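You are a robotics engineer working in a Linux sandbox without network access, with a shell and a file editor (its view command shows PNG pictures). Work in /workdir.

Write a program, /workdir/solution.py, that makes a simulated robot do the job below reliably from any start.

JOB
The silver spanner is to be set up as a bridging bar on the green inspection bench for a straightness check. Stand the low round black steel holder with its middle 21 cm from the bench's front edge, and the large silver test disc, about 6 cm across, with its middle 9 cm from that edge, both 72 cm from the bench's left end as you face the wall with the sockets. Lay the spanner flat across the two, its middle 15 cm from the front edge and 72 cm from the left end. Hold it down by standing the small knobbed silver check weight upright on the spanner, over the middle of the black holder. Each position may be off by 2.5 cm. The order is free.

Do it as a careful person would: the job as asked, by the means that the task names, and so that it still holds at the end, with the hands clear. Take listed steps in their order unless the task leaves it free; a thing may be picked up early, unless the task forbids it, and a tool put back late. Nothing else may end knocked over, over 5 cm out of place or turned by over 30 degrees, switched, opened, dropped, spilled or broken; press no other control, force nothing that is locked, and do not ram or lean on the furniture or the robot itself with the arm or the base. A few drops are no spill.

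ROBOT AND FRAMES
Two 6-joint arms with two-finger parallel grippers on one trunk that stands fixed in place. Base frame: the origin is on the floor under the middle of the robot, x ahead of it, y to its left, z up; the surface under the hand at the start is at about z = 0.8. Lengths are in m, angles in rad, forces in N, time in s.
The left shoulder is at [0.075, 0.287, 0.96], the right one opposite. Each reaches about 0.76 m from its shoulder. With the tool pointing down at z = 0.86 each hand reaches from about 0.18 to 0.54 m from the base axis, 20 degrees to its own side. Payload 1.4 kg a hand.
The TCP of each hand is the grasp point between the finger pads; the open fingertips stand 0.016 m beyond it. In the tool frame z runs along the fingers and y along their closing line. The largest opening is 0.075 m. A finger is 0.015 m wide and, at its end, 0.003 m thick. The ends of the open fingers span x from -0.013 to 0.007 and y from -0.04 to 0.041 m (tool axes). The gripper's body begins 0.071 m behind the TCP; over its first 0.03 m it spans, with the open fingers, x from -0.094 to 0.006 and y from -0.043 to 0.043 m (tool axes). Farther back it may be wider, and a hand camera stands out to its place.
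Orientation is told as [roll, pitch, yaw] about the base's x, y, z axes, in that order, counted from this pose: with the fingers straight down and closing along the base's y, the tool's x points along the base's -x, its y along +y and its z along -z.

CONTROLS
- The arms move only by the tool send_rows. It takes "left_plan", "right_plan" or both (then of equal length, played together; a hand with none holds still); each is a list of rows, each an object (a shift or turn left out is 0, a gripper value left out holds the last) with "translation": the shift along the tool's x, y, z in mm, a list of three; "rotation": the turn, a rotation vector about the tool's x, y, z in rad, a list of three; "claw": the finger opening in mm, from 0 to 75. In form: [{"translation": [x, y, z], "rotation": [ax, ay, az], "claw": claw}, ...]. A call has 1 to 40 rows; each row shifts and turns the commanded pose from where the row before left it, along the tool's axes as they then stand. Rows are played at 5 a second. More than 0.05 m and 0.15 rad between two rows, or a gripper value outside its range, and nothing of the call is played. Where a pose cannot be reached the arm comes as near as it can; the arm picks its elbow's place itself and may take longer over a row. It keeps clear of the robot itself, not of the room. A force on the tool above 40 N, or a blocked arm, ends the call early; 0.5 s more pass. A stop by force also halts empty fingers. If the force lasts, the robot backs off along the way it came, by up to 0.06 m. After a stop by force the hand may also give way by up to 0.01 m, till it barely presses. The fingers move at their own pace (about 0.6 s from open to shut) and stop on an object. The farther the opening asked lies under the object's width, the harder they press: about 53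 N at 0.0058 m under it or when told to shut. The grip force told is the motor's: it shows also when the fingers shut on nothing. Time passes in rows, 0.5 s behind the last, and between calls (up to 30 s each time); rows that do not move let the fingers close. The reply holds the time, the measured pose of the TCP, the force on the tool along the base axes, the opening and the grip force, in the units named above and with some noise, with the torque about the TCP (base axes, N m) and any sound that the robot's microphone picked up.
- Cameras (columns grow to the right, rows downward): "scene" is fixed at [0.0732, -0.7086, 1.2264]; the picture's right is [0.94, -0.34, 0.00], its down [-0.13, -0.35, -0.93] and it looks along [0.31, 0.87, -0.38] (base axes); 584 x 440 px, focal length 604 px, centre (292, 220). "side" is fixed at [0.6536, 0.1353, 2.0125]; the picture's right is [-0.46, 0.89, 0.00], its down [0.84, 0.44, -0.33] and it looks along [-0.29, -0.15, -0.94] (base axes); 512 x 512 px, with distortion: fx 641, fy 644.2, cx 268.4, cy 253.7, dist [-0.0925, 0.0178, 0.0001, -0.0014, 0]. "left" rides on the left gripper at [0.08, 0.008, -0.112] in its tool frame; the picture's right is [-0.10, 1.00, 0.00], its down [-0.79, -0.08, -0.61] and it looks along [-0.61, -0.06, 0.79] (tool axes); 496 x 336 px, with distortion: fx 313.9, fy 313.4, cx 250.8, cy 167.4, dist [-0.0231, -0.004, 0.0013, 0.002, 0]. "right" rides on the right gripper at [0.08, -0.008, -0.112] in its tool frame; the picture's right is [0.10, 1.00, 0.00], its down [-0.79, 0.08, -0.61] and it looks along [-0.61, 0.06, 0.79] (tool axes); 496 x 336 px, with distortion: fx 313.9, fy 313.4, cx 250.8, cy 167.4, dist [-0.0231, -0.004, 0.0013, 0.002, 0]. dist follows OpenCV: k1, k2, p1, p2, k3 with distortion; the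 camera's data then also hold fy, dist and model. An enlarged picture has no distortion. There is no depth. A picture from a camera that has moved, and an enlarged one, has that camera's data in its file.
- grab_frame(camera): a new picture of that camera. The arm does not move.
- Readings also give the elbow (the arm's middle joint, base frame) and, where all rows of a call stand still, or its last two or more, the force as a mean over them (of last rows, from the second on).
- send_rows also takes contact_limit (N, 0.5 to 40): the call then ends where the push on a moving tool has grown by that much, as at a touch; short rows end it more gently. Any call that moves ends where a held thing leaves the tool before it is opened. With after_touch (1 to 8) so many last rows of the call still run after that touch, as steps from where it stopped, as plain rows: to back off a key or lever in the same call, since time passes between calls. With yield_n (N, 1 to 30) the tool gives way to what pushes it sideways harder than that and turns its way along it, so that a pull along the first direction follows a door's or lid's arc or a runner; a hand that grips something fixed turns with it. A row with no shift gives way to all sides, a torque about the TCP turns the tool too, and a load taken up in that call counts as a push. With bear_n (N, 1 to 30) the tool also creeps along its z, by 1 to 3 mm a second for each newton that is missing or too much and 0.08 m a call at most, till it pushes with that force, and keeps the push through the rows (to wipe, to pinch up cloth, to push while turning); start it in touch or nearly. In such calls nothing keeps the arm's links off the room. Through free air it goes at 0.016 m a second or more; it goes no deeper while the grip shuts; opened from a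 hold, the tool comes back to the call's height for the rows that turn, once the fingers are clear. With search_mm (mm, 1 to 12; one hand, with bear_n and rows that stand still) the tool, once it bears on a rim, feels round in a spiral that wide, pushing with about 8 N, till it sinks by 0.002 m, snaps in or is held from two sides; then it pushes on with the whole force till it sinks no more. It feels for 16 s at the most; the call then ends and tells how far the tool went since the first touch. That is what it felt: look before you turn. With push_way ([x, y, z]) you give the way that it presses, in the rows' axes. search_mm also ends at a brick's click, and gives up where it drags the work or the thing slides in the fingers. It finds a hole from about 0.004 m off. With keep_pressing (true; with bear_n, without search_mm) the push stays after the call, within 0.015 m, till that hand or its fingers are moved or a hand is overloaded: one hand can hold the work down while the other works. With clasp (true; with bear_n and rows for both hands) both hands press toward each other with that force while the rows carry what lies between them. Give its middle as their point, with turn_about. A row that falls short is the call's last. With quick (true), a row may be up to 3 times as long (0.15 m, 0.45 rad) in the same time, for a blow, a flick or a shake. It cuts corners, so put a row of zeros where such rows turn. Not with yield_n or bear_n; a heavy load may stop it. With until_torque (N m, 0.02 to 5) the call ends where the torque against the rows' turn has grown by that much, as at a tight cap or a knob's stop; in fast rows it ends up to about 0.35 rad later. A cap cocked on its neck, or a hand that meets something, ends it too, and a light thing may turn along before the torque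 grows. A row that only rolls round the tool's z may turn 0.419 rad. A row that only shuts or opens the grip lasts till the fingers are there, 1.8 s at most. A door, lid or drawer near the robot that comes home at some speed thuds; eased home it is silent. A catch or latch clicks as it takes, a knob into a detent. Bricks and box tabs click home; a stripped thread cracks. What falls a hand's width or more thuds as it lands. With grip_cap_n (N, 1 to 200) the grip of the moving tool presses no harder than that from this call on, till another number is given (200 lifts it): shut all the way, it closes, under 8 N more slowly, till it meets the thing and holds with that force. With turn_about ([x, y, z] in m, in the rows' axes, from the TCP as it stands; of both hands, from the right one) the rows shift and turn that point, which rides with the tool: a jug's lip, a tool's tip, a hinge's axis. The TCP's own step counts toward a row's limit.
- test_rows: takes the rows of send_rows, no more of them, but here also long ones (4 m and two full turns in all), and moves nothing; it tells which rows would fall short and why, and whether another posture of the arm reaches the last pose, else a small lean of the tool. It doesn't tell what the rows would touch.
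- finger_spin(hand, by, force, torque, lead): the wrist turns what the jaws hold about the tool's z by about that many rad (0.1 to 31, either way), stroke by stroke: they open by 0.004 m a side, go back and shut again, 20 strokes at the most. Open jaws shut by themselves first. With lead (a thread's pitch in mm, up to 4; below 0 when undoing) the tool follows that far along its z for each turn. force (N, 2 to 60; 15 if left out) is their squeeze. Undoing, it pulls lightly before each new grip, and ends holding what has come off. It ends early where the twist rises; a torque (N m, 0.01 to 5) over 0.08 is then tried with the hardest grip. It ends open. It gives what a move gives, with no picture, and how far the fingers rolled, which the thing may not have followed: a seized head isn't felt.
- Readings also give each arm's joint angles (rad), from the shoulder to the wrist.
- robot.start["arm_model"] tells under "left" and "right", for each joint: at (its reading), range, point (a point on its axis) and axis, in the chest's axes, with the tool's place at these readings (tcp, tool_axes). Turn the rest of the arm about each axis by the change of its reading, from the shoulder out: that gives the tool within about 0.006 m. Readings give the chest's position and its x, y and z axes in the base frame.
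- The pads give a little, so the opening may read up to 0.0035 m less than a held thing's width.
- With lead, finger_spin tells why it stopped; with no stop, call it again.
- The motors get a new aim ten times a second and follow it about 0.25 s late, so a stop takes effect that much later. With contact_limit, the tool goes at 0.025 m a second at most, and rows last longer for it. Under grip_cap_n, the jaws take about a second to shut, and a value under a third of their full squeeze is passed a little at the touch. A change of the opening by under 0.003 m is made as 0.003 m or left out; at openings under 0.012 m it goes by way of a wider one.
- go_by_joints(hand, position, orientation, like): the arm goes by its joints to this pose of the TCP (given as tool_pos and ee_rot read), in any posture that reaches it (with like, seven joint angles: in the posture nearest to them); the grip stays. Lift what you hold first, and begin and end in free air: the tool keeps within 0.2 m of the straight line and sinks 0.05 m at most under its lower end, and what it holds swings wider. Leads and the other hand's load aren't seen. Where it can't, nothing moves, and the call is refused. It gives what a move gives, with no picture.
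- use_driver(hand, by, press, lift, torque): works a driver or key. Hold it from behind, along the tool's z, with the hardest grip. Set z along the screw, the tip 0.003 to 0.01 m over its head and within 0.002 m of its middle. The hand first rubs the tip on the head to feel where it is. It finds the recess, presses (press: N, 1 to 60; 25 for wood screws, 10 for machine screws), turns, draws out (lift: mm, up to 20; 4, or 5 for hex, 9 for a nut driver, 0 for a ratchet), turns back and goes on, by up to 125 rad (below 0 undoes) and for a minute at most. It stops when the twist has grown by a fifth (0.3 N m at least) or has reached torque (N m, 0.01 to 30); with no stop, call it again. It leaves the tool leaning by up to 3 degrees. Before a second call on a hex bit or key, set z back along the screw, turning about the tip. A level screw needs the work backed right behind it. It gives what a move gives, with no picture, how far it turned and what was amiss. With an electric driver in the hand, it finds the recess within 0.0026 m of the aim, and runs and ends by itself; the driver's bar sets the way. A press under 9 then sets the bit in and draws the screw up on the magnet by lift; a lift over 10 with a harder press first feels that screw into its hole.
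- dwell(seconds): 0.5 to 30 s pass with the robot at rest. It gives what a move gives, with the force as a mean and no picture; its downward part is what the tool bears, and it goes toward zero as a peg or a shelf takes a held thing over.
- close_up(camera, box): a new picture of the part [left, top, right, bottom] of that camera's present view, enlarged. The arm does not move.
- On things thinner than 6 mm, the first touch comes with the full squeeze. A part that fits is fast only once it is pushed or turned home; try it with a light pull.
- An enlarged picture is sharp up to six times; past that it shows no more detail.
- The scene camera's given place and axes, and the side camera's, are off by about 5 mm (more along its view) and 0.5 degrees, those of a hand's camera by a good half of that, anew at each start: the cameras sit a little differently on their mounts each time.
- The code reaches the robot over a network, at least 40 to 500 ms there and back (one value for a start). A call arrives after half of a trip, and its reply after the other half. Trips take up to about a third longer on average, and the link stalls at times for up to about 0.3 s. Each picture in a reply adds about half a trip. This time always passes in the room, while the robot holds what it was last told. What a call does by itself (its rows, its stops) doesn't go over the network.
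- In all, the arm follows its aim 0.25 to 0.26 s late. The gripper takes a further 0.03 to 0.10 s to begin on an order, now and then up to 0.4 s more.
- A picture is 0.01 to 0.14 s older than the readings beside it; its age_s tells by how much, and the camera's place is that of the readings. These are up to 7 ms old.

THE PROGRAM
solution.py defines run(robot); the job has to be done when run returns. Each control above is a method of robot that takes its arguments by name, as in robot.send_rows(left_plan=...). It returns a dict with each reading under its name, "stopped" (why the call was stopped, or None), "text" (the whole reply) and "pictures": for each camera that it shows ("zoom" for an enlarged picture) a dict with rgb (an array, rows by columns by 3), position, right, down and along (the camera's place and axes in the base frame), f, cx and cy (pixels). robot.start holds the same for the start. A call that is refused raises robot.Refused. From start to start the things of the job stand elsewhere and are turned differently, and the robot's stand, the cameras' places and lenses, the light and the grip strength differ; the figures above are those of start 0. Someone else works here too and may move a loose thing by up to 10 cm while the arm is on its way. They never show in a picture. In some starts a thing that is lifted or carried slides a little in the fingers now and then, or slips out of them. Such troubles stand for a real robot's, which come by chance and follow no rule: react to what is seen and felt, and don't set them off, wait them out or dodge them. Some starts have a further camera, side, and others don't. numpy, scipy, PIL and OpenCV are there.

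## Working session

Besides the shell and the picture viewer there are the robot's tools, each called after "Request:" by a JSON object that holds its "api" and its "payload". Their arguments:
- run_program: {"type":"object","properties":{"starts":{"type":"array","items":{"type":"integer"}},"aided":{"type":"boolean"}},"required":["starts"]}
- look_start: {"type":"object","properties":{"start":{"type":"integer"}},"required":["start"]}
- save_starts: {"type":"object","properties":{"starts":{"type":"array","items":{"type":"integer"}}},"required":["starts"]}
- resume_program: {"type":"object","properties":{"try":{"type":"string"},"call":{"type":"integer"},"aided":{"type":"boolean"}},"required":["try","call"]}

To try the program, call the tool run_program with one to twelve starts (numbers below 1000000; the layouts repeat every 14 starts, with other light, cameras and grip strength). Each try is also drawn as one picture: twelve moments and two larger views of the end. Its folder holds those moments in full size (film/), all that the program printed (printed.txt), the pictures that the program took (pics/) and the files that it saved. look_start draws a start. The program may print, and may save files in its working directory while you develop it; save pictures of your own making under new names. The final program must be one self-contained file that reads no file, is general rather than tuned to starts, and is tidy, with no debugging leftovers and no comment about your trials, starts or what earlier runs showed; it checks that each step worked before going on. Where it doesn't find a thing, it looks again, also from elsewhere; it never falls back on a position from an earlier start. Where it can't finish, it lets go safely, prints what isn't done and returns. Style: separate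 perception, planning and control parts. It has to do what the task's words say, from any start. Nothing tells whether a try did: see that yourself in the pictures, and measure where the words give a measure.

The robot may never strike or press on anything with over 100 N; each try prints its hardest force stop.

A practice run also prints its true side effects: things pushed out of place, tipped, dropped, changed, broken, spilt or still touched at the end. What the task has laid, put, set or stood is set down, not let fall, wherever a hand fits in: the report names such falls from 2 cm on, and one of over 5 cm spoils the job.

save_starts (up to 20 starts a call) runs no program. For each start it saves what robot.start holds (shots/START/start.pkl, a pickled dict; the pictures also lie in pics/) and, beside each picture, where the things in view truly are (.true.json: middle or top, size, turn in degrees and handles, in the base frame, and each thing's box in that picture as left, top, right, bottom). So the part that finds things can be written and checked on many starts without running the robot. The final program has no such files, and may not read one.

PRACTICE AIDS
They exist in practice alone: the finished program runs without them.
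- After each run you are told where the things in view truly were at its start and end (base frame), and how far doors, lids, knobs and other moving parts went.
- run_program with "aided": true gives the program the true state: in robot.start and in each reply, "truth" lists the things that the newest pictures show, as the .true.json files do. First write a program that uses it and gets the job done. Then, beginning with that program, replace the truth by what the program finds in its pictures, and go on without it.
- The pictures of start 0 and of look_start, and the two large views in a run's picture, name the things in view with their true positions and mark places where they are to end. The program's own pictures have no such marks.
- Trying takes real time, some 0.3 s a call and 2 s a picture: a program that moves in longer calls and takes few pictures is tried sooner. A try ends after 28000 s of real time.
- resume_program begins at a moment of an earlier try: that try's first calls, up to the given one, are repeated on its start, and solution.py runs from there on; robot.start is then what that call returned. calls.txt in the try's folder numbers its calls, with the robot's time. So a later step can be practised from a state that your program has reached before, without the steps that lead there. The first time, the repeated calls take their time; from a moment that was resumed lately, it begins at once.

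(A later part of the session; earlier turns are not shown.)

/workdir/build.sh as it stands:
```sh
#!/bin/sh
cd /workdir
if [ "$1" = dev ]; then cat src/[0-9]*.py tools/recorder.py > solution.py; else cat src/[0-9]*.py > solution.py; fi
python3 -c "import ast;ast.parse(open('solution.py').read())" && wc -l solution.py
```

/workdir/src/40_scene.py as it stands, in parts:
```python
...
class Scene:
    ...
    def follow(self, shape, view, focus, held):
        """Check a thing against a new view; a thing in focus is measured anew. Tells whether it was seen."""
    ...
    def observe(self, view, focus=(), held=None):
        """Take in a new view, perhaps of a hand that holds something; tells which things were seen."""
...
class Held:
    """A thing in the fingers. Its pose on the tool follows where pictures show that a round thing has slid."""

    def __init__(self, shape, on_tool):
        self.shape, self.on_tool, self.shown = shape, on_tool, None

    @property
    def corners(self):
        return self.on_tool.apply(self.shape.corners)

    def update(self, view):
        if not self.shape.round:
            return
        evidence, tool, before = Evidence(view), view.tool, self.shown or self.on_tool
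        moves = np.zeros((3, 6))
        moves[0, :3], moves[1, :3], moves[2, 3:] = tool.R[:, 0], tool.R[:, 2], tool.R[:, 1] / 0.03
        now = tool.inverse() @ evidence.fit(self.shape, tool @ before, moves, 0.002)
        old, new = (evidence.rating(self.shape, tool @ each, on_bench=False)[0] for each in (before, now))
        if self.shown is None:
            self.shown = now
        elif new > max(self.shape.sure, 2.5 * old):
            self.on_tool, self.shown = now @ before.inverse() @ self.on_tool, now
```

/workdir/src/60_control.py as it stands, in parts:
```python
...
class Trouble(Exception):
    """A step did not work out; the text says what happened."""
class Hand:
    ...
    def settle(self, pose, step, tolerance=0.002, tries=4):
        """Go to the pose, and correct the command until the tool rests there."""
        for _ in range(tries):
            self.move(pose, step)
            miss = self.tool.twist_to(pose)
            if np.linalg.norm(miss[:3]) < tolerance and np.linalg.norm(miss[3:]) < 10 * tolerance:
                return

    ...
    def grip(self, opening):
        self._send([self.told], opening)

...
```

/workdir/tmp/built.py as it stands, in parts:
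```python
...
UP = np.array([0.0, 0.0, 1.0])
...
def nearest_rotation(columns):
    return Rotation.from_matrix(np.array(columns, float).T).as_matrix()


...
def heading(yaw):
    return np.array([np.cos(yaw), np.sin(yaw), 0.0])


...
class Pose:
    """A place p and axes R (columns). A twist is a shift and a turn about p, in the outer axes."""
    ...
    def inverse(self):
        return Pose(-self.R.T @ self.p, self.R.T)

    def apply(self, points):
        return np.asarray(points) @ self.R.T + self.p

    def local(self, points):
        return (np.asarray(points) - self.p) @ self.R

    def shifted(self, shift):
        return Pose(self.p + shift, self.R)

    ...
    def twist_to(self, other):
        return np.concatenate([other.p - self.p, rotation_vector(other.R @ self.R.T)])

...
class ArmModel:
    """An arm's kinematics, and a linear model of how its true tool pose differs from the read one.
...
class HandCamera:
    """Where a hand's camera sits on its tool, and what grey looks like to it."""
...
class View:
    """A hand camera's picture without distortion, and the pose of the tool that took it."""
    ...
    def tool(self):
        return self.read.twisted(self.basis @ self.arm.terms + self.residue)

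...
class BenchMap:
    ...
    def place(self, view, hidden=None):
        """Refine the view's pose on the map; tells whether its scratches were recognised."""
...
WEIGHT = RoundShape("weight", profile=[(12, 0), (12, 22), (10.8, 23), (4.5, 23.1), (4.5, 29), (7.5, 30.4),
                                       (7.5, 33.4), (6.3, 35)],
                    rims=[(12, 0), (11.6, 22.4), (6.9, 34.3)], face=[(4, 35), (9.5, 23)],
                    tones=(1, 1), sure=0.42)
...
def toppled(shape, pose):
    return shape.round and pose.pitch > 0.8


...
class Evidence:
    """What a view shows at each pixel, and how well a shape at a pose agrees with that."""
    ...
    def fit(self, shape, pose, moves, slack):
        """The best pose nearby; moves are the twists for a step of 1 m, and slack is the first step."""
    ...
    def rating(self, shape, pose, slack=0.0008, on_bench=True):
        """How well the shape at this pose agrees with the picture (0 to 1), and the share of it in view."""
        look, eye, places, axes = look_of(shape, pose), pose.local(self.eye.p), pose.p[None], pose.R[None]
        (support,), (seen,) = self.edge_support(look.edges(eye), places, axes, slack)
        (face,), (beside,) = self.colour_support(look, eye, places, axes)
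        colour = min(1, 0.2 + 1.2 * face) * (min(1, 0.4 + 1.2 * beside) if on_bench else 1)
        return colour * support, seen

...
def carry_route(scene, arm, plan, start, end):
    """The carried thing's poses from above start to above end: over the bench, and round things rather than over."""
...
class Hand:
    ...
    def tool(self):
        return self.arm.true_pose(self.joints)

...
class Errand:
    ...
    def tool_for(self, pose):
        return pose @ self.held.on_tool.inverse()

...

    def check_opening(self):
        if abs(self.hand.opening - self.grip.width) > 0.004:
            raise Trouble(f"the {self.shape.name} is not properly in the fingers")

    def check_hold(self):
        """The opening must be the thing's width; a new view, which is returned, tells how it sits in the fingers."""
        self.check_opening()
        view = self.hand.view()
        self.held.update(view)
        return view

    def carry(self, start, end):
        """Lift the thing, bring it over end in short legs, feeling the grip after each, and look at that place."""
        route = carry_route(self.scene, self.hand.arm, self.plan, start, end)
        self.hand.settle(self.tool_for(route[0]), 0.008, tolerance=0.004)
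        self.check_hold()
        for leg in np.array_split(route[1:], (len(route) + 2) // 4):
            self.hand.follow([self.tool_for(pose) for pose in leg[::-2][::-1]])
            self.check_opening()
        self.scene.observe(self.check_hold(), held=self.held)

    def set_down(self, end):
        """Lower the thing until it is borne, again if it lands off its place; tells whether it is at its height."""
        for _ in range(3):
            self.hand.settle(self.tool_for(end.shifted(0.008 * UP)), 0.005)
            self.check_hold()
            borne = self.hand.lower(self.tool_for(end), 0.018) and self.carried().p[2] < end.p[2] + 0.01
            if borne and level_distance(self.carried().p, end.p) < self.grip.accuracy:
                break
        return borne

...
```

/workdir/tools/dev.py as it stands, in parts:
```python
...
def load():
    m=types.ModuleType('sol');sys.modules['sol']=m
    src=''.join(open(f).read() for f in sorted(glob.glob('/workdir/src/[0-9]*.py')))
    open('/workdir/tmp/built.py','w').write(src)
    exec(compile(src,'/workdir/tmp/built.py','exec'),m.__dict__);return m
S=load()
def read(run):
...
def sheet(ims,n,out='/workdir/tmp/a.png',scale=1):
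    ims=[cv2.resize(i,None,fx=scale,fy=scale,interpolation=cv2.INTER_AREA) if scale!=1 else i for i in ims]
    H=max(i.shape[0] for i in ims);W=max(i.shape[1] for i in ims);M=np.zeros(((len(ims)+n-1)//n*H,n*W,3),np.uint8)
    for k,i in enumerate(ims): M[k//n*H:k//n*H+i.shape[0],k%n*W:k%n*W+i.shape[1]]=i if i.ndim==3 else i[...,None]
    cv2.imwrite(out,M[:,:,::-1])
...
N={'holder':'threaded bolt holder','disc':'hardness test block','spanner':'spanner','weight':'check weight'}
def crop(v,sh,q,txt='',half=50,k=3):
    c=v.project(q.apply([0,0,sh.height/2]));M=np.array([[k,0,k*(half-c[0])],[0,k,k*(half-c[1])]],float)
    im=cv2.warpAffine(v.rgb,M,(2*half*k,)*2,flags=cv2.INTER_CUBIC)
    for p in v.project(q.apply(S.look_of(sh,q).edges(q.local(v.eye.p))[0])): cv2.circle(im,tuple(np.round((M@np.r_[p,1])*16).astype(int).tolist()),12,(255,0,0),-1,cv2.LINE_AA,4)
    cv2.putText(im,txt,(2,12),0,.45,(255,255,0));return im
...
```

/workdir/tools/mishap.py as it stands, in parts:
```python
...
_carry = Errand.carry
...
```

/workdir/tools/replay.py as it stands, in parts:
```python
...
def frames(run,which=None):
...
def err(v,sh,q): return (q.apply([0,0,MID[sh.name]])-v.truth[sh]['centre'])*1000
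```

```bash
cd /workdir && PYTHONPATH=tools python3 - <<'E'
import re
p='src/40_scene.py';s=open(p).read()
old=s[s.index("        now = tool.inverse() @ evidence.fit(self.shape, tool @ before, moves, 0.002)"):s.index("        if self.shown is None:\n            self.shown = now")]
new='''        slides = self.SLIDES if self.shown else (0,)
        fits = [evidence.fit(self.shape, (tool @ before).shifted(-slide * UP), moves, 0.002) for slide in slides]
        old, *ratings = (evidence.rating(self.shape, pose, on_bench=False)[0] for pose in [tool @ before] + fits)
        now = tool.inverse() @ fits[np.argmax(ratings)]
'''
s=s.replace(old,new).replace("        elif new > max(self.shape.sure, 2.5 * old):","        elif max(ratings) > max(self.shape.sure, 2.5 * old):")
s=s.replace('''has slid."""

    def __init__(self, shape, on_tool):''','''has slid."""

    SLIDES = (0, 0.005, 0.01, 0.015)

    def __init__(self, shape, on_tool):''')
open(p,'w').write(s)
E
sed -n '/^class Held/,$p' src/40_scene.py
cat > tmp/t40.py <<'E'
import sys;sys.path.insert(0,'/workdir/tools')
from replay import *
import collections
runs=[p.split('/')[-2] for pre in sys.argv[1:] for p in sorted(glob.glob('/workdir/runs/'+pre+'*/calls.pkl'))]
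stat=collections.Counter();n=0
for run in runs:
    H=None;prev=-99
    for v,sc,held in frames(run):
        if held is None or 'check_hold' not in v.where: H=None;continue
        if not held.shape.round: continue
        if H is None or 'take' in v.where:
            H=S.Held(held.shape,held.on_tool);H.update(v);H0=S.Held(held.shape,held.on_tool);H0.SLIDES=(0,);H0.update(v);continue
        b=H.on_tool;H.update(v);H0.update(v);n+=1
        tr=held.shape in v.truth
        e=err(v,held.shape,v.tool@H.on_tool) if tr else None;e0=err(v,held.shape,v.tool@H0.on_tool) if tr else None
        if b is not H.on_tool or not np.allclose(H.on_tool.p,H0.on_tool.p) or (tr and np.abs(e).max()>6):
            print(run,v.i,held.shape.name,'CHANGED' if b is not H.on_tool else '', 'new',e,'old',e0,flush=True)
        if held.shape is S.WEIGHT and n%3==0 and tr and np.abs(e).max()<4:
            for d in (6,10,13,17):
                for name,sl in (('old',(0,)),('new',S.Held.SLIDES)):
                    up=lambda q:v.tool.inverse()@(v.tool@q).shifted(d*.001*S.UP)
                    G=S.Held(held.shape,up(H.on_tool));G.shown=up(H.shown);G.SLIDES=sl;G.update(v)
                    stat[d,name,bool(np.linalg.norm((v.tool@G.on_tool).p-(v.tool@H.on_tool).p)<.004)]+=1
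print(n,sorted(stat.items()))
E
(python3 tmp/t40.py 018 019 026 021 > tmp/o1.txt 2>&1 &) ; python3 tmp/t40.py 020 022 023 > tmp/o2.txt 2>&1; sleep 5; cat tmp/o1.txt tmp/o2.txt
```

```text
class Held:
    """A thing in the fingers. Its pose on the tool follows where pictures show that a round thing has slid."""

    SLIDES = (0, 0.005, 0.01, 0.015)

    def __init__(self, shape, on_tool):
        self.shape, self.on_tool, self.shown = shape, on_tool, None

    @property
    def corners(self):
        return self.on_tool.apply(self.shape.corners)

    def update(self, view):
        if not self.shape.round:
            return
        evidence, tool, before = Evidence(view), view.tool, self.shown or self.on_tool
        moves = np.zeros((3, 6))
        moves[0, :3], moves[1, :3], moves[2, 3:] = tool.R[:, 0], tool.R[:, 2], tool.R[:, 1] / 0.03
        slides = self.SLIDES if self.shown else (0,)
        fits = [evidence.fit(self.shape, (tool @ before).shifted(-slide * UP), moves, 0.002) for slide in slides]
        old, *ratings = (evidence.rating(self.shape, pose, on_bench=False)[0] for pose in [tool @ before] + fits)
        now = tool.inverse() @ fits[np.argmax(ratings)]
        if self.shown is None:
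            self.shown = now
        elif max(ratings) > max(self.shape.sure, 2.5 * old):
            self.on_tool, self.shown = now @ before.inverse() @ self.on_tool, now
019_start31 103 holder  new [ 6.2  0.3 -0.1] old [ 6.2  0.3 -0.1]
019_start31 214 weight  new [ 6.9 -3.6  0.2] old [ 6.9 -3.6  0.2]
019_start31 229 weight  new [ 6.1 -2.2 -0.2] old [ 6.1 -2.2 -0.2]
026_start107 124 disc  new [-2.7 -6.2  3. ] old [-2.7 -6.2  3. ]
021_start44 347 holder  new [-6.1 -0.8  0.6] old [-6.1 -0.8  0.6]
021_start44 351 holder  new [-6.6 -0.5 -0. ] old [-6.6 -0.5 -0. ]
021_start47 268 weight CHANGED new [ 2.8 -1.6  1.2] old [ 2.7 -2.1  1.3]
021_start47 276 weight  new [ 1.9 -1.4  0.3] old [ 1.4 -1.5  0.3]
021_start47 279 weight  new [ 2.  -0.8  0.7] old [ 1.5 -0.9  0.7]
211 [((6, 'new', False), 14), ((6, 'new', True), 19), ((6, 'old', False), 13), ((6, 'old', True), 20), ((10, 'new', False), 14), ((10, 'new', True), 19), ((10, 'old', False), 12), ((10, 'old', True), 21), ((13, 'new', False), 14), ((13, 'new', True), 19), ((13, 'old', False), 32), ((13, 'old', True), 1), ((17, 'new', False), 12), ((17, 'new', True), 21), ((17, 'old', False), 33)]
226 [((6, 'new', False), 14), ((6, 'new', True), 19), ((6, 'old', False), 13), ((6, 'old', True), 20), ((10, 'new', False), 15), ((10, 'new', True), 18), ((10, 'old', False), 11), ((10, 'old', True), 22), ((13, 'new', False), 13), ((13, 'new', True), 20), ((13, 'old', False), 33), ((17, 'new', False), 12), ((17, 'new', True), 21), ((17, 'old', False), 33)]
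```

```bash
cd /workdir && cat > tmp/t41.py <<'E'
import sys;sys.path.insert(0,'/workdir/tools')
from replay import *
runs=[p.split('/')[-2] for pre in sys.argv[2:] for p in sorted(glob.glob('/workdir/runs/'+pre+'*/calls.pkl'))]
out=[];n=0
def probe(sh,v,before):
    ev,tool=S.Evidence(v),v.tool
    moves=np.zeros((3,6));moves[0,:3],moves[1,:3],moves[2,3:]=tool.R[:,0],tool.R[:,2],tool.R[:,1]/0.03
    fits=[ev.fit(sh,(tool@before).shifted(-s*S.UP),moves,0.002) for s in S.Held.SLIDES]
    old,*r=(ev.rating(sh,p,on_bench=False)[0] for p in [tool@before]+fits)
    return old,r,fits
for run in runs:
    H=None
    for v,sc,held in frames(run):
        if held is None or 'check_hold' not in v.where: H=None;continue
        sh=held.shape
        if not sh.round: continue
        if H is None or 'take' in v.where: H=S.Held(sh,held.on_tool);H.update(v);continue
        H.update(v);n+=1
        if sh not in v.truth: continue
        for d in (0,6,10,14) if sh is S.WEIGHT else (0,5):
            up=lambda q:v.tool.inverse()@(v.tool@q).shifted(d*.001*S.UP)
            old,r,fits=probe(sh,v,up(H.shown))
            es=[err(v,sh,f@up(H.shown).inverse()@up(H.on_tool)) for f in fits]
            ts=[np.degrees((v.tool@H.shown).twist_to(f)[3:]@v.tool.R[:,1]) for f in fits]
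            out.append(dict(run=run,i=v.i,sh=sh.name,d=d,old=old,r=r,es=es,ts=ts,e0=err(v,sh,v.tool@H.on_tool),lying=S.toppled(sh,v.tool@H.on_tool)))
pickle.dump(out,open(sys.argv[1],'wb'))
E
(python3 tmp/t41.py tmp/p1.pkl 018 019 026 021 > tmp/o1.txt 2>&1 &) ; python3 tmp/t41.py tmp/p2.pkl 020 022 023 > tmp/o2.txt 2>&1; sleep 20; cat tmp/o1.txt tmp/o2.txt
cat > tmp/t42.py <<'E'
import pickle,numpy as np
np.set_printoptions(suppress=True,linewidth=200,precision=2)
O=pickle.load(open('tmp/p1.pkl','rb'))+pickle.load(open('tmp/p2.pkl','rb'))
for sh in ('weight','disc','holder'):
  for d in sorted({o['d'] for o in O if o['sh']==sh}):
    P=[o for o in O if o['sh']==sh and o['d']==d]
    old=np.array([o['old'] for o in P]);new=np.array([max(o['r']) for o in P]);e=np.array([o['es'][np.argmax(o['r'])]-o['e0'] for o in P])
    q=lambda x:np.percentile(x,[0,5,25,50,75,95,100])
    print(sh,d,len(P),'old',q(old),'new',q(new));print('     ratio',q(new/np.maximum(old,.02)),'diff',q(new-old));print('     |e|',q(np.linalg.norm(e,axis=1)),'ez',q(e[:,2]),'tilt',q([o['ts'][np.argmax(o['r'])] for o in P]))
E
python3 tmp/t42.py
```

```text
weight 0 202 old [0.23 0.39 0.54 0.65 0.73 0.82 0.87] new [0.24 0.43 0.62 0.73 0.78 0.83 0.87]
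     ratio [0.8  0.99 1.01 1.05 1.16 1.44 1.85] diff [-0.11 -0.    0.01  0.03  0.09  0.21  0.3 ]
     |e| [0.03 0.13 0.81 2.37 4.26 7.26 9.58] ez [-8.63 -2.78 -0.96 -0.27  0.51  2.3   5.84] tilt [-9.72 -5.25 -2.33 -0.54  1.22  6.27 16.51]
weight 6 202 old [-0.41 -0.28 -0.12 -0.08 -0.03  0.15  0.43] new [0.24 0.45 0.62 0.73 0.78 0.83 0.87]
     ratio [ 1.35  3.17 29.69 35.92 39.02 41.46 43.59] diff [0.15 0.31 0.74 0.82 0.88 0.95 1.01]
     |e| [ 0.02  0.2   0.84  2.25  3.92  6.94 10.51] ez [-8.5  -1.66 -0.64 -0.06  0.64  2.88  6.66] tilt [-10.59  -5.58  -2.49  -0.61   0.92   5.89  16.51]
weight 10 202 old [-0.4  -0.23 -0.06 -0.02  0.    0.1   0.32] new [0.24 0.46 0.62 0.73 0.79 0.83 0.87]
     ratio [ 1.79  5.92 27.52 35.35 39.   41.33 43.55] diff [0.2  0.34 0.69 0.76 0.82 0.89 0.97]
     |e| [0.03 0.18 0.81 2.18 4.22 7.26 9.58] ez [-5.3  -1.76 -0.63  0.09  0.96  3.23  5.84] tilt [-12.2   -6.17  -2.88  -0.86   0.68   5.59  10.97]
weight 14 202 old [-0.35 -0.23 -0.04 -0.    0.03  0.17  0.34] new [0.24 0.47 0.62 0.73 0.78 0.83 0.87]
     ratio [ 2.29  3.4  22.19 31.55 37.82 40.97 43.46] diff [0.23 0.41 0.64 0.75 0.8  0.85 0.95]
     |e| [ 0.06  0.19  0.68  1.96  4.04  7.16 10.06] ez [-5.01 -1.68 -0.46  0.12  0.75  3.76  6.29] tilt [-14.88  -6.26  -2.68  -0.73   0.44   5.84  11.18]
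disc 0 112 old [0.22 0.48 0.65 0.71 0.78 0.88 0.95] new [0.29 0.6  0.79 0.83 0.87 0.91 0.96]
     ratio [0.91 1.01 1.08 1.16 1.25 1.52 2.2 ] diff [-0.09  0.01  0.06  0.11  0.16  0.29  0.35]
     |e| [ 0.21  0.46  1.04  1.35  2.6   6.99 11.47] ez [-5.3  -3.3  -0.76  0.19  0.94  1.84  3.69] tilt [-8.08 -1.63  0.32  1.83  2.45  6.24  8.04]
disc 5 112 old [-0.05  0.01  0.09  0.2   0.31  0.37  0.44] new [0.56 0.67 0.8  0.83 0.87 0.91 0.96]
     ratio [ 1.82  2.24  2.73  3.94  8.95 38.61 47.38] diff [0.36 0.43 0.53 0.61 0.74 0.83 0.94]
     |e| [ 0.14  0.47  1.03  1.49  3.08  7.21 13.  ] ez [-5.3  -3.3  -0.81  0.15  0.95  2.4  11.31] tilt [-5.73 -1.63  0.21  1.99  2.55  6.24  8.04]
holder 0 123 old [0.16 0.75 0.89 0.91 0.93 0.97 0.99] new [0.35 0.75 0.89 0.91 0.93 0.97 0.99]
     ratio [0.94 0.96 1.   1.   1.01 1.05 2.22] diff [-0.06 -0.03  0.    0.    0.01  0.04  0.19]
     |e| [ 0.    0.05  0.19  0.52  1.07  2.85 15.4 ] ez [-15.06  -1.34  -0.47  -0.16   0.03   0.21   1.18] tilt [-2.52 -1.65 -0.55 -0.26  0.09  0.51 13.48]
holder 5 123 old [-0.01  0.14  0.24  0.28  0.33  0.38  0.47] new [0.35 0.75 0.89 0.91 0.93 0.97 0.99]
     ratio [ 1.9   2.2   2.78  3.34  3.85  6.84 40.08] diff [0.29 0.45 0.57 0.64 0.67 0.75 0.81]
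     |e| [ 0.03  0.05  0.19  0.5   1.12  2.44 15.4 ] ez [-15.06  -1.28  -0.49  -0.14   0.03   0.21   1.18] tilt [-2.58 -1.65 -0.56 -0.27  0.11  0.49 13.48]
```

```bash
cd /workdir && cat > tmp/t43.py <<'E'
import sys;sys.path.insert(0,'/workdir/tools')
from dev import *
for p in sorted(glob.glob('/workdir/runs/*/calls.pkl')):
    try: d=pickle.load(open(p,'rb'))
    except Exception as e: continue
    L=d['log'];last=d['start'];ref=None
    for i,e in enumerate(L,1):
        r=e['reply']
        if 't' in r: last=r
        er=e['before'].get('errand') if 'before' in e else None
        if not er or er[2] is None: ref=None;continue
        if e['call']!='grab_frame': continue
        T={t['name']:t for t in r.get('truth',[])};n=N[er[0]]
        if n not in T or 'centre' not in T[n]: continue
        tool=S.Pose(*e['before']['tools'][er[1]]);loc=tool.local(T[n]['centre'])
        if ref is not None:
            ch=(tool.R@(loc-ref[0]))*1000;h=S.heading(tool.yaw)
            if abs(ch[2])>4 or abs((T[n].get('tilt') or 0)-(ref[1] or 0))>7 and er[0]!='spanner' and ref[1]<45:
                print(p.split('/')[-2],i,er[0],e['where'][-4:-2],'fwd %.1f z %.1f'%(ch@h,ch[2]),'tilt',ref[1],T[n].get('tilt'),'w %.1f'%(last[er[1]+'_width']*1000),'lean %.0f'%np.degrees(np.arccos(-tool.R[2,2])))
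        ref=(loc,T[n].get('tilt') or 0)
E
python3 tmp/t43.py
```

```text
010_start6 624 weight ['move', 'run'] fwd -4.6 z -6.6 tilt 1 3 w 22.9 lean 23
011_start2 123 disc ['run', 'carry'] fwd -9.4 z -36.5 tilt 1 0 w 64.1 lean 28
012_start3 162 weight ['run', 'set_down'] fwd -4.7 z -5.7 tilt 1 1 w 23.1 lean 20
014_start17 57 holder ['_bad_carry', 'carry'] fwd -2.7 z -8.1 tilt 1 2 w 46.5 lean 33
014_start17 61 holder ['run', 'set_down'] fwd 8.3 z 9.9 tilt 2 3 w 46.5 lean 35
014_start17 104 disc ['_bad_carry', 'carry'] fwd 5.2 z -4.2 tilt 1 2 w 61.3 lean 46
014_start17 186 weight ['_bad_carry', 'carry'] fwd 10.4 z 10.3 tilt 0 2 w 23.0 lean 20
014_start17 188 weight ['run', 'set_down'] fwd -12.7 z -11.6 tilt 2 0 w 23.0 lean 20
014_start19 178 weight ['_bad_carry', 'carry'] fwd 3.7 z 5.4 tilt 1 1 w 23.2 lean 20
014_start19 180 weight ['run', 'set_down'] fwd -8.1 z -10.4 tilt 1 2 w 23.2 lean 20
015_start17 187 weight ['move', 'run'] fwd 9.0 z 9.4 tilt 1 1 w 23.0 lean 19
017_start20 283 weight ['_bad_carry', 'carry'] fwd -3.5 z 4.3 tilt 90 10 w 23.0 lean 45
018_start25 236 weight ['_bad_carry', 'carry'] fwd -1.1 z 4.0 tilt 90 11 w 23.1 lean 44
021_start47 268 weight ['_bad_carry', 'carry'] fwd 2.6 z -4.6 tilt 0 1 w 22.7 lean 50
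```

```bash
cd /workdir && cat > tmp/t44.py <<'E'
import sys;sys.path.insert(0,'/workdir/tools')
from replay import *
import json
d=pickle.load(open('runs/026_start107/calls.pkl','rb'));L=d['log'];st=d['start']
e=L[221];B=e['before'];h='right'
def view(n):
    j=json.load(open(f'runs/025_start107/pics/{n}.json'));j['rgb']=cv2.imread(f'runs/025_start107/pics/{n}.png')[:,:,::-1]
    cam=S.HandCamera(st,h);nominal=cam.mount;cam.mount=S.Pose(*B['cams'][h][0]);cam.grey=B['cams'][h][1]
    v=S.View(j,h,cam,S.ArmModel(st,h),L[220]['reply'])
    v.read=S.Pose(j['position'],S.nearest_rotation([j[a] for a in('right','down','along')]))@nominal.inverse();return v
V=[view(n) for n in('221_right','224_right','235_right')]
H=S.Held(S.WEIGHT,S.Pose(*B['errand'][2]));ims=[];first=H.on_tool
for v in V:
    H.update(v);ch=(v.tool@first).twist_to(v.tool@H.on_tool)
    print('fwd %.1f z %.1f pitch %.1f'%(ch[:3]@S.heading(v.tool.yaw)*1000,ch[2]*1000,np.degrees(ch[3:]@v.tool.R[:,1])),S.Evidence(v).rating(S.WEIGHT,v.tool@H.shown,on_bench=False))
    ims.append(crop(v,S.WEIGHT,v.tool@H.shown,half=60,k=4))
sheet(ims,3)
E
python3 tmp/t44.py
```

```text
fwd 0.0 z 0.0 pitch 0.0 (np.float64(0.6075532828071112), np.float32(0.52380955))
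fwd -0.5 z -19.9 pitch 0.6 (np.float64(0.620949793163437), np.float32(0.875))
fwd -0.7 z -19.9 pitch 0.6 (np.float64(0.5661837873901008), np.float32(0.875))
```

View /workdir/tmp/a.png

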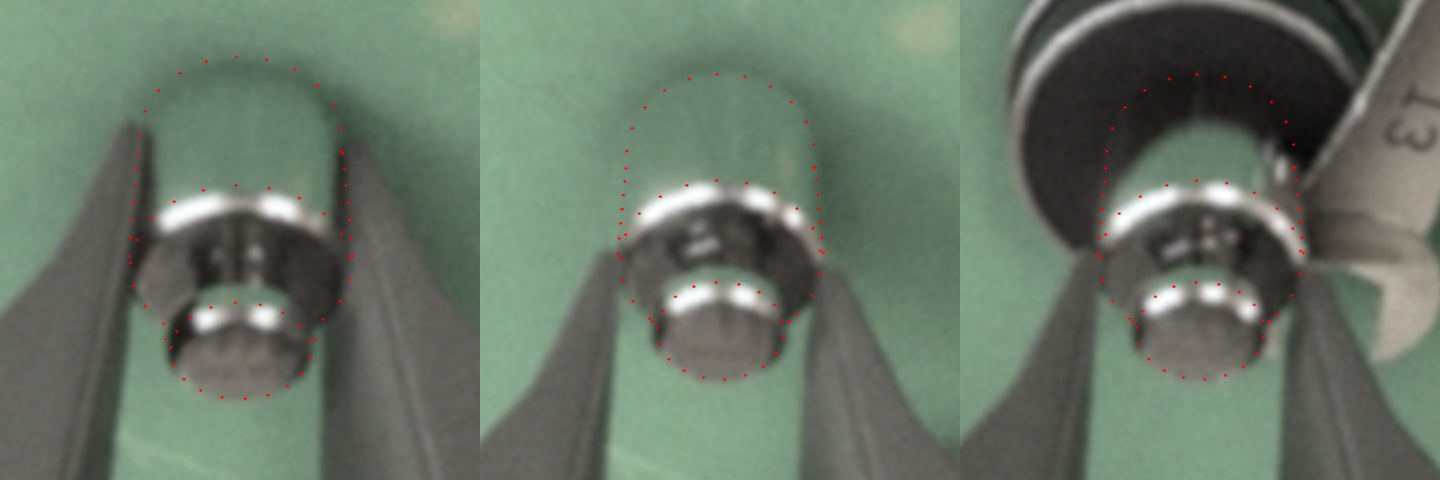

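```bash
cd /workdir && python3 - <<'E'
p='src/40_scene.py';s=open(p).read()
s=s[:s.index("class Held:")]+'''class Held:
    """A thing in the fingers. Its pose on the tool follows where pictures show that a round thing has slid."""

    def __init__(self, shape, on_tool):
        self.shape, self.as_taken, self.on_tool, self.shown = shape, on_tool, on_tool, None

    @property
    def corners(self):
        return self.on_tool.apply(self.shape.corners)

    @property
    def slide(self):
        return np.linalg.norm(self.on_tool.p - self.as_taken.p)

    def update(self, view):
        """The first view tells how the thing looks as taken; in later ones it may have slid, mostly downward."""
        if not self.shape.round:
            return
        evidence, tool, before = Evidence(view), view.tool, self.shown or self.on_tool
        drops, level_share = ((0, 0.006, 0.012, 0.018), 0.3) if self.shown else ((0,), 1.0)
        moves = np.zeros((3, 6))
        moves[0, :3], moves[1, :3], moves[2, 3:] = UP, level_share * heading(tool.yaw), tool.R[:, 1] / 0.03
        fits = [evidence.fit(self.shape, (tool @ before).shifted(-drop * UP), moves, 0.002) for drop in drops]
        old, *ratings = (evidence.rating(self.shape, pose, on_bench=False)[0] for pose in [tool @ before] + fits)
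        now = tool.inverse() @ fits[np.argmax(ratings)]
        if self.shown is None:
            self.shown = now
        elif max(ratings) > max(self.shape.sure, 2.5 * old):
            self.on_tool, self.shown = now @ before.inverse() @ self.on_tool, now


'''
open(p,'w').write(s)
p='src/60_control.py';s=open(p).read()
a=s.index("    def check_opening(self):");b=s.index("    def set_down(self, end):")
s=s[:a]+'''    def check_hold(self):
        """The opening must be the thing's width, and a new view, which is returned, must not show it far slid."""
        if abs(self.hand.opening - self.grip.width) > 0.004:
            raise Trouble(f"the {self.shape.name} is not properly in the fingers")
        view = self.hand.view()
        self.held.update(view)
        if self.held.slide > 0.01:
            raise Trouble(f"the {self.shape.name} has slid in the fingers")
        return view

    def carry(self, start, end):
        """Lift the thing, bring it over end in short legs, checking the hold between them, and look at that place."""
        route = carry_route(self.scene, self.hand.arm, self.plan, start, end)
        self.hand.settle(self.tool_for(route[0]), 0.008, tolerance=0.004)
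        for leg in np.array_split(route[1:], (len(route) + 2) // 4):
            self.check_hold()
            self.hand.follow([self.tool_for(pose) for pose in leg[::-2][::-1]])
        self.scene.observe(self.check_hold(), held=self.held)

'''+s[b:]
open(p,'w').write(s)
E
tail -c 300 src/40_scene.py | cat -A | tail -4; grep -n check_opening src/*.py tools/*.py; python3 tmp/t44.py
sed -i 's/moves=np.zeros((3,6));moves\[0,:3\],moves\[1,:3\],moves\[2,3:\]=tool.R\[:,0\],tool.R\[:,2\]/moves=np.zeros((3,6));moves[0,:3],moves[1,:3],moves[2,3:]=S.UP,.3*S.heading(tool.yaw)/; s/S.Held.SLIDES/(0,.006,.012,.018)/; s/(0,6,10,14)/(0,5,9,15,20)/' tmp/t41.py
(python3 tmp/t41.py tmp/p1.pkl 018 019 026 021 > tmp/o1.txt 2>&1 &) ; python3 tmp/t41.py tmp/p2.pkl 020 022 023 > tmp/o2.txt 2>&1; sleep 25; cat tmp/o1.txt tmp/o2.txt; python3 tmp/t42.py
```

```text
        elif max(ratings) > max(self.shape.sure, 2.5 * old):$
            self.on_tool, self.shown = now @ before.inverse() @ self.on_tool, now$
$
$
src/70_job.py:61:    def check_opening(self):
src/70_job.py:67:        self.check_opening()
src/70_job.py:79:            self.check_opening()
fwd 0.0 z 0.0 pitch 0.0 (np.float64(0.6307510078878695), np.float32(0.5322581))
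fwd -2.5 z -23.2 pitch 8.9 (np.float64(0.6016550840127557), np.float32(0.8839286))
fwd -2.8 z -23.1 pitch 8.9 (np.float64(0.5457183054427195), np.float32(0.8839286))
weight 0 202 old [0.23 0.42 0.53 0.64 0.73 0.81 0.87] new [0.23 0.43 0.6  0.72 0.78 0.83 0.87]
     ratio [0.91 1.   1.01 1.05 1.16 1.34 1.58] diff [-0.07 -0.    0.    0.03  0.09  0.18  0.27]
     |e| [0.01 0.18 0.73 1.34 1.92 3.41 9.34] ez [-9.15 -1.44 -0.56  0.02  0.43  1.38  3.64] tilt [-12.05  -3.99  -2.09  -0.45   1.08   7.24  15.77]
weight 5 202 old [-0.37 -0.29 -0.14 -0.09 -0.01  0.15  0.45] new [0.31 0.46 0.61 0.72 0.78 0.83 0.87]
     ratio [ 1.28  3.05 25.98 34.92 38.82 41.32 43.47] diff [0.12 0.31 0.67 0.8  0.89 0.97 1.02]
     |e| [0.1  0.24 0.86 1.5  2.06 3.43 8.67] ez [-8.67 -1.37 -0.69 -0.06  0.55  1.69  3.78] tilt [-12.69  -4.11  -1.82  -0.44   1.22   6.41  16.51]
weight 9 202 old [-0.35 -0.24 -0.06 -0.02  0.01  0.1   0.4 ] new [0.31 0.43 0.6  0.72 0.78 0.83 0.87]
     ratio [ 1.46  6.65 26.24 33.92 38.14 40.92 43.51] diff [0.18 0.35 0.68 0.76 0.8  0.86 0.95]
     |e| [0.11 0.3  0.97 1.48 1.99 3.35 8.67] ez [-8.67 -1.44 -0.43  0.24  0.83  1.93  4.1 ] tilt [-10.59  -5.04  -2.26  -0.81   0.87   6.48  16.51]
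weight 15 202 old [-0.42 -0.25 -0.04  0.    0.04  0.18  0.3 ] new [0.23 0.43 0.6  0.72 0.78 0.83 0.87]
     ratio [ 1.95  3.12 14.96 29.2  36.59 40.47 43.51] diff [0.22 0.35 0.62 0.72 0.78 0.85 0.95]
     |e| [0.11 0.29 0.92 1.42 1.92 3.26 8.78] ez [-3.74 -1.11 -0.28  0.3   0.88  2.02  5.73] tilt [-13.07  -5.06  -2.4   -0.87   0.73   5.71  10.78]
weight 20 202 old [-0.32 -0.2  -0.06  0.    0.05  0.15  0.31] new [0.23 0.43 0.6  0.71 0.77 0.83 0.86]
     ratio [ 2.47  3.94 15.11 26.72 36.64 40.91 42.86] diff [0.21 0.41 0.6  0.7  0.79 0.87 1.03]
     |e| [0.01 0.17 0.66 1.25 1.95 3.62 7.53] ez [-2.09 -0.88 -0.    0.37  0.81  2.26  5.2 ] tilt [-12.05  -4.4   -2.12  -0.49   0.77   5.28   9.83]
disc 0 112 old [0.21 0.44 0.64 0.71 0.79 0.89 0.95] new [0.23 0.57 0.78 0.83 0.86 0.91 0.96]
     ratio [0.95 1.   1.07 1.15 1.24 1.5  1.7 ] diff [-0.04 -0.    0.05  0.1   0.15  0.26  0.33]
     |e| [0.07 0.2  1.03 1.47 2.11 2.8  3.7 ] ez [-2.84 -2.08 -0.73  0.19  0.66  1.7   3.59] tilt [-9.27 -1.26  0.08  1.63  2.32  4.77  8.16]
disc 5 112 old [-0.06  0.02  0.08  0.19  0.25  0.38  0.42] new [0.42 0.61 0.79 0.82 0.86 0.9  0.96]
     ratio [ 1.9   2.29  3.32  3.96 10.12 37.28 47.48] diff [0.38 0.4  0.54 0.61 0.75 0.83 0.94]
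     |e| [ 0.09  0.36  1.    1.5   2.36  3.22 11.63] ez [-3.11 -2.61 -0.68  0.13  1.    1.87 11.29] tilt [-9.74 -1.19  0.15  1.89  2.49  5.19  7.93]
holder 0 123 old [0.16 0.74 0.89 0.91 0.92 0.97 0.99] new [0.34 0.74 0.89 0.91 0.93 0.97 0.99]
     ratio [0.84 1.   1.   1.   1.01 1.06 2.09] diff [-0.09 -0.    0.    0.    0.01  0.05  0.18]
     |e| [ 0.    0.02  0.13  0.42  1.11  2.13 15.19] ez [-15.    -1.05  -0.51  -0.08   0.     0.36   0.78] tilt [-2.38 -1.7  -0.52 -0.16  0.05  0.55 12.88]
holder 5 123 old [-0.02  0.15  0.24  0.28  0.33  0.38  0.46] new [0.34 0.75 0.89 0.92 0.94 0.97 1.  ]
     ratio [ 1.86  2.18  2.74  3.28  3.79  5.64 40.07] diff [0.2  0.45 0.58 0.64 0.67 0.73 0.82]
     |e| [ 0.01  0.06  0.21  0.78  1.43  2.14 15.18] ez [-15.    -1.02  -0.59  -0.1    0.14   0.64   0.85] tilt [-2.92 -1.62 -0.62 -0.19  0.07  0.54 12.97]Traceback (most recent call last):
  File "<stdin>", line 36, in <module>
ValueError: substring not found
```

```bash
cd /workdir && python3 - <<'E'
p='src/70_job.py';s=open(p).read()
a=s.index("    def check_opening(self):");b=s.index("    def set_down(self, end):")
s=s[:a]+'''    def check_hold(self):
        """The opening must be the thing's width, and a new view, which is returned, must not show it far slid."""
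        if abs(self.hand.opening - self.grip.width) > 0.004:
            raise Trouble(f"the {self.shape.name} is not properly in the fingers")
        view = self.hand.view()
        self.held.update(view)
        if self.held.slide > 0.01:
            raise Trouble(f"the {self.shape.name} has slid in the fingers")
        return view

    def carry(self, start, end):
        """Lift the thing, bring it over end in short legs, checking the hold between them, and look at that place."""
        route = carry_route(self.scene, self.hand.arm, self.plan, start, end)
        self.hand.settle(self.tool_for(route[0]), 0.008, tolerance=0.004)
        for leg in np.array_split(route[1:], (len(route) + 2) // 4):
            self.check_hold()
            self.hand.follow([self.tool_for(pose) for pose in leg[::-2][::-1]])
        self.scene.observe(self.check_hold(), held=self.held)

'''+s[b:]
open(p,'w').write(s)
E
cat mishap.sh; cat tools/mishap*.py | head -90
```

```text
#!/bin/sh
cd /workdir && ./build.sh dev && sed "s/@@/$1/" tools/mishap.py >> solution.py


# dev only: the program's own hand lets a thing go badly once, to practise the recovery
_MISHAP = "@@"
_done = []
_carry = Errand.carry
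def _bad_carry(self, start, end):
    rng = np.random.default_rng(int(1e7 * abs(self.hand.robot.start['left_tool_pos'][0]) + 1e4 * self.hand.reply['t']))
    kind = _MISHAP if len(_MISHAP) == 1 else _MISHAP[int(1e4 * abs(self.hand.robot.start['left_tool_pos'][1])) % len(_MISHAP)]
    if _done or self.shape is not {'A': WEIGHT, 'B': WEIGHT, 'C': SPANNER, 'D': WEIGHT}[kind] or not self.plan.to_goal:
        return _carry(self, start, end)
    _done.append(1)
    if kind == 'A':
        _carry(self, start, Pose(start.p + rng.uniform(0.1, 0.55) * (end.p - start.p) * [1, 1, 0], start.R))
        now, a = self.carried(), rng.uniform(-np.pi, np.pi)
        for k in range(16):
            axis = heading(a + 0.4 * k)
            tool = self.tool_for(Pose(now.p, rotation(1.05 * axis) @ now.R))
            if self.hand.arm.solve(tool, self.hand.joints) is not None and tool.R[2, 2] < -0.55:
                break
        self.hand.move(tool, 0.01)
    elif kind == 'D':
        side = heading(-np.pi / 2 + rng.uniform(-0.7, 0.1))
        beside = Pose([*(end.p + 0.055 * side)[:2], BENCH_Z], end.R)
        _carry(self, start, beside)
        self.hand.settle(self.tool_for(beside.shifted(0.004 * UP)), 0.005)
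        self.hand.move(self.tool_for(beside.shifted(0.004 * UP - rng.uniform(0.035, 0.055) * side)), 0.01, touching=True)
        self.hand.lower(self.hand.tool, 0.02)
        self.plan.opening = 0.034
    else:
        _carry(self, start, end)
        side = rng.choice([-1, 1])
        shift = [rng.uniform(-0.015, 0.005), side * rng.uniform(0.008, 0.02), 0.014]
        self.hand.settle(self.tool_for(end.twisted(np.r_[shift, 0, 0, rng.uniform(-0.4, 0.4) * (kind == 'C')])), 0.008)
    print('mishap', kind, 'at', self.carried().p.round(3), 'call', len(self.hand.robot.log))
    self.hand.grip(self.plan.opening)
    self.check_hold() if False else None
    self.note_place()
    raise Trouble('mishap')
Errand.carry = _bad_carry
```

```bash
cd /workdir && python3 - <<'E'
p='tools/mishap.py';s=open(p).read()
s=s.replace("'D': WEIGHT}","'D': WEIGHT, 'E': WEIGHT}")
s=s.replace("""    if kind == 'A':
""","""    if kind == 'E':
        up = rng.uniform(0.006, 0.015)
        self.hand.grip(0.034)
        self.hand.settle(self.hand.tool.shifted(up * UP), 0.003, tolerance=0.0015)
        self.hand.grip(0)
        print('mishap E', round(up, 4), 'call', len(self.hand.robot.log))
        return _carry(self, start, end)
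    if kind == 'A':
""",1)
open(p,'w').write(s)
E
./mishap.sh E
```

```text
1964 solution.py
```

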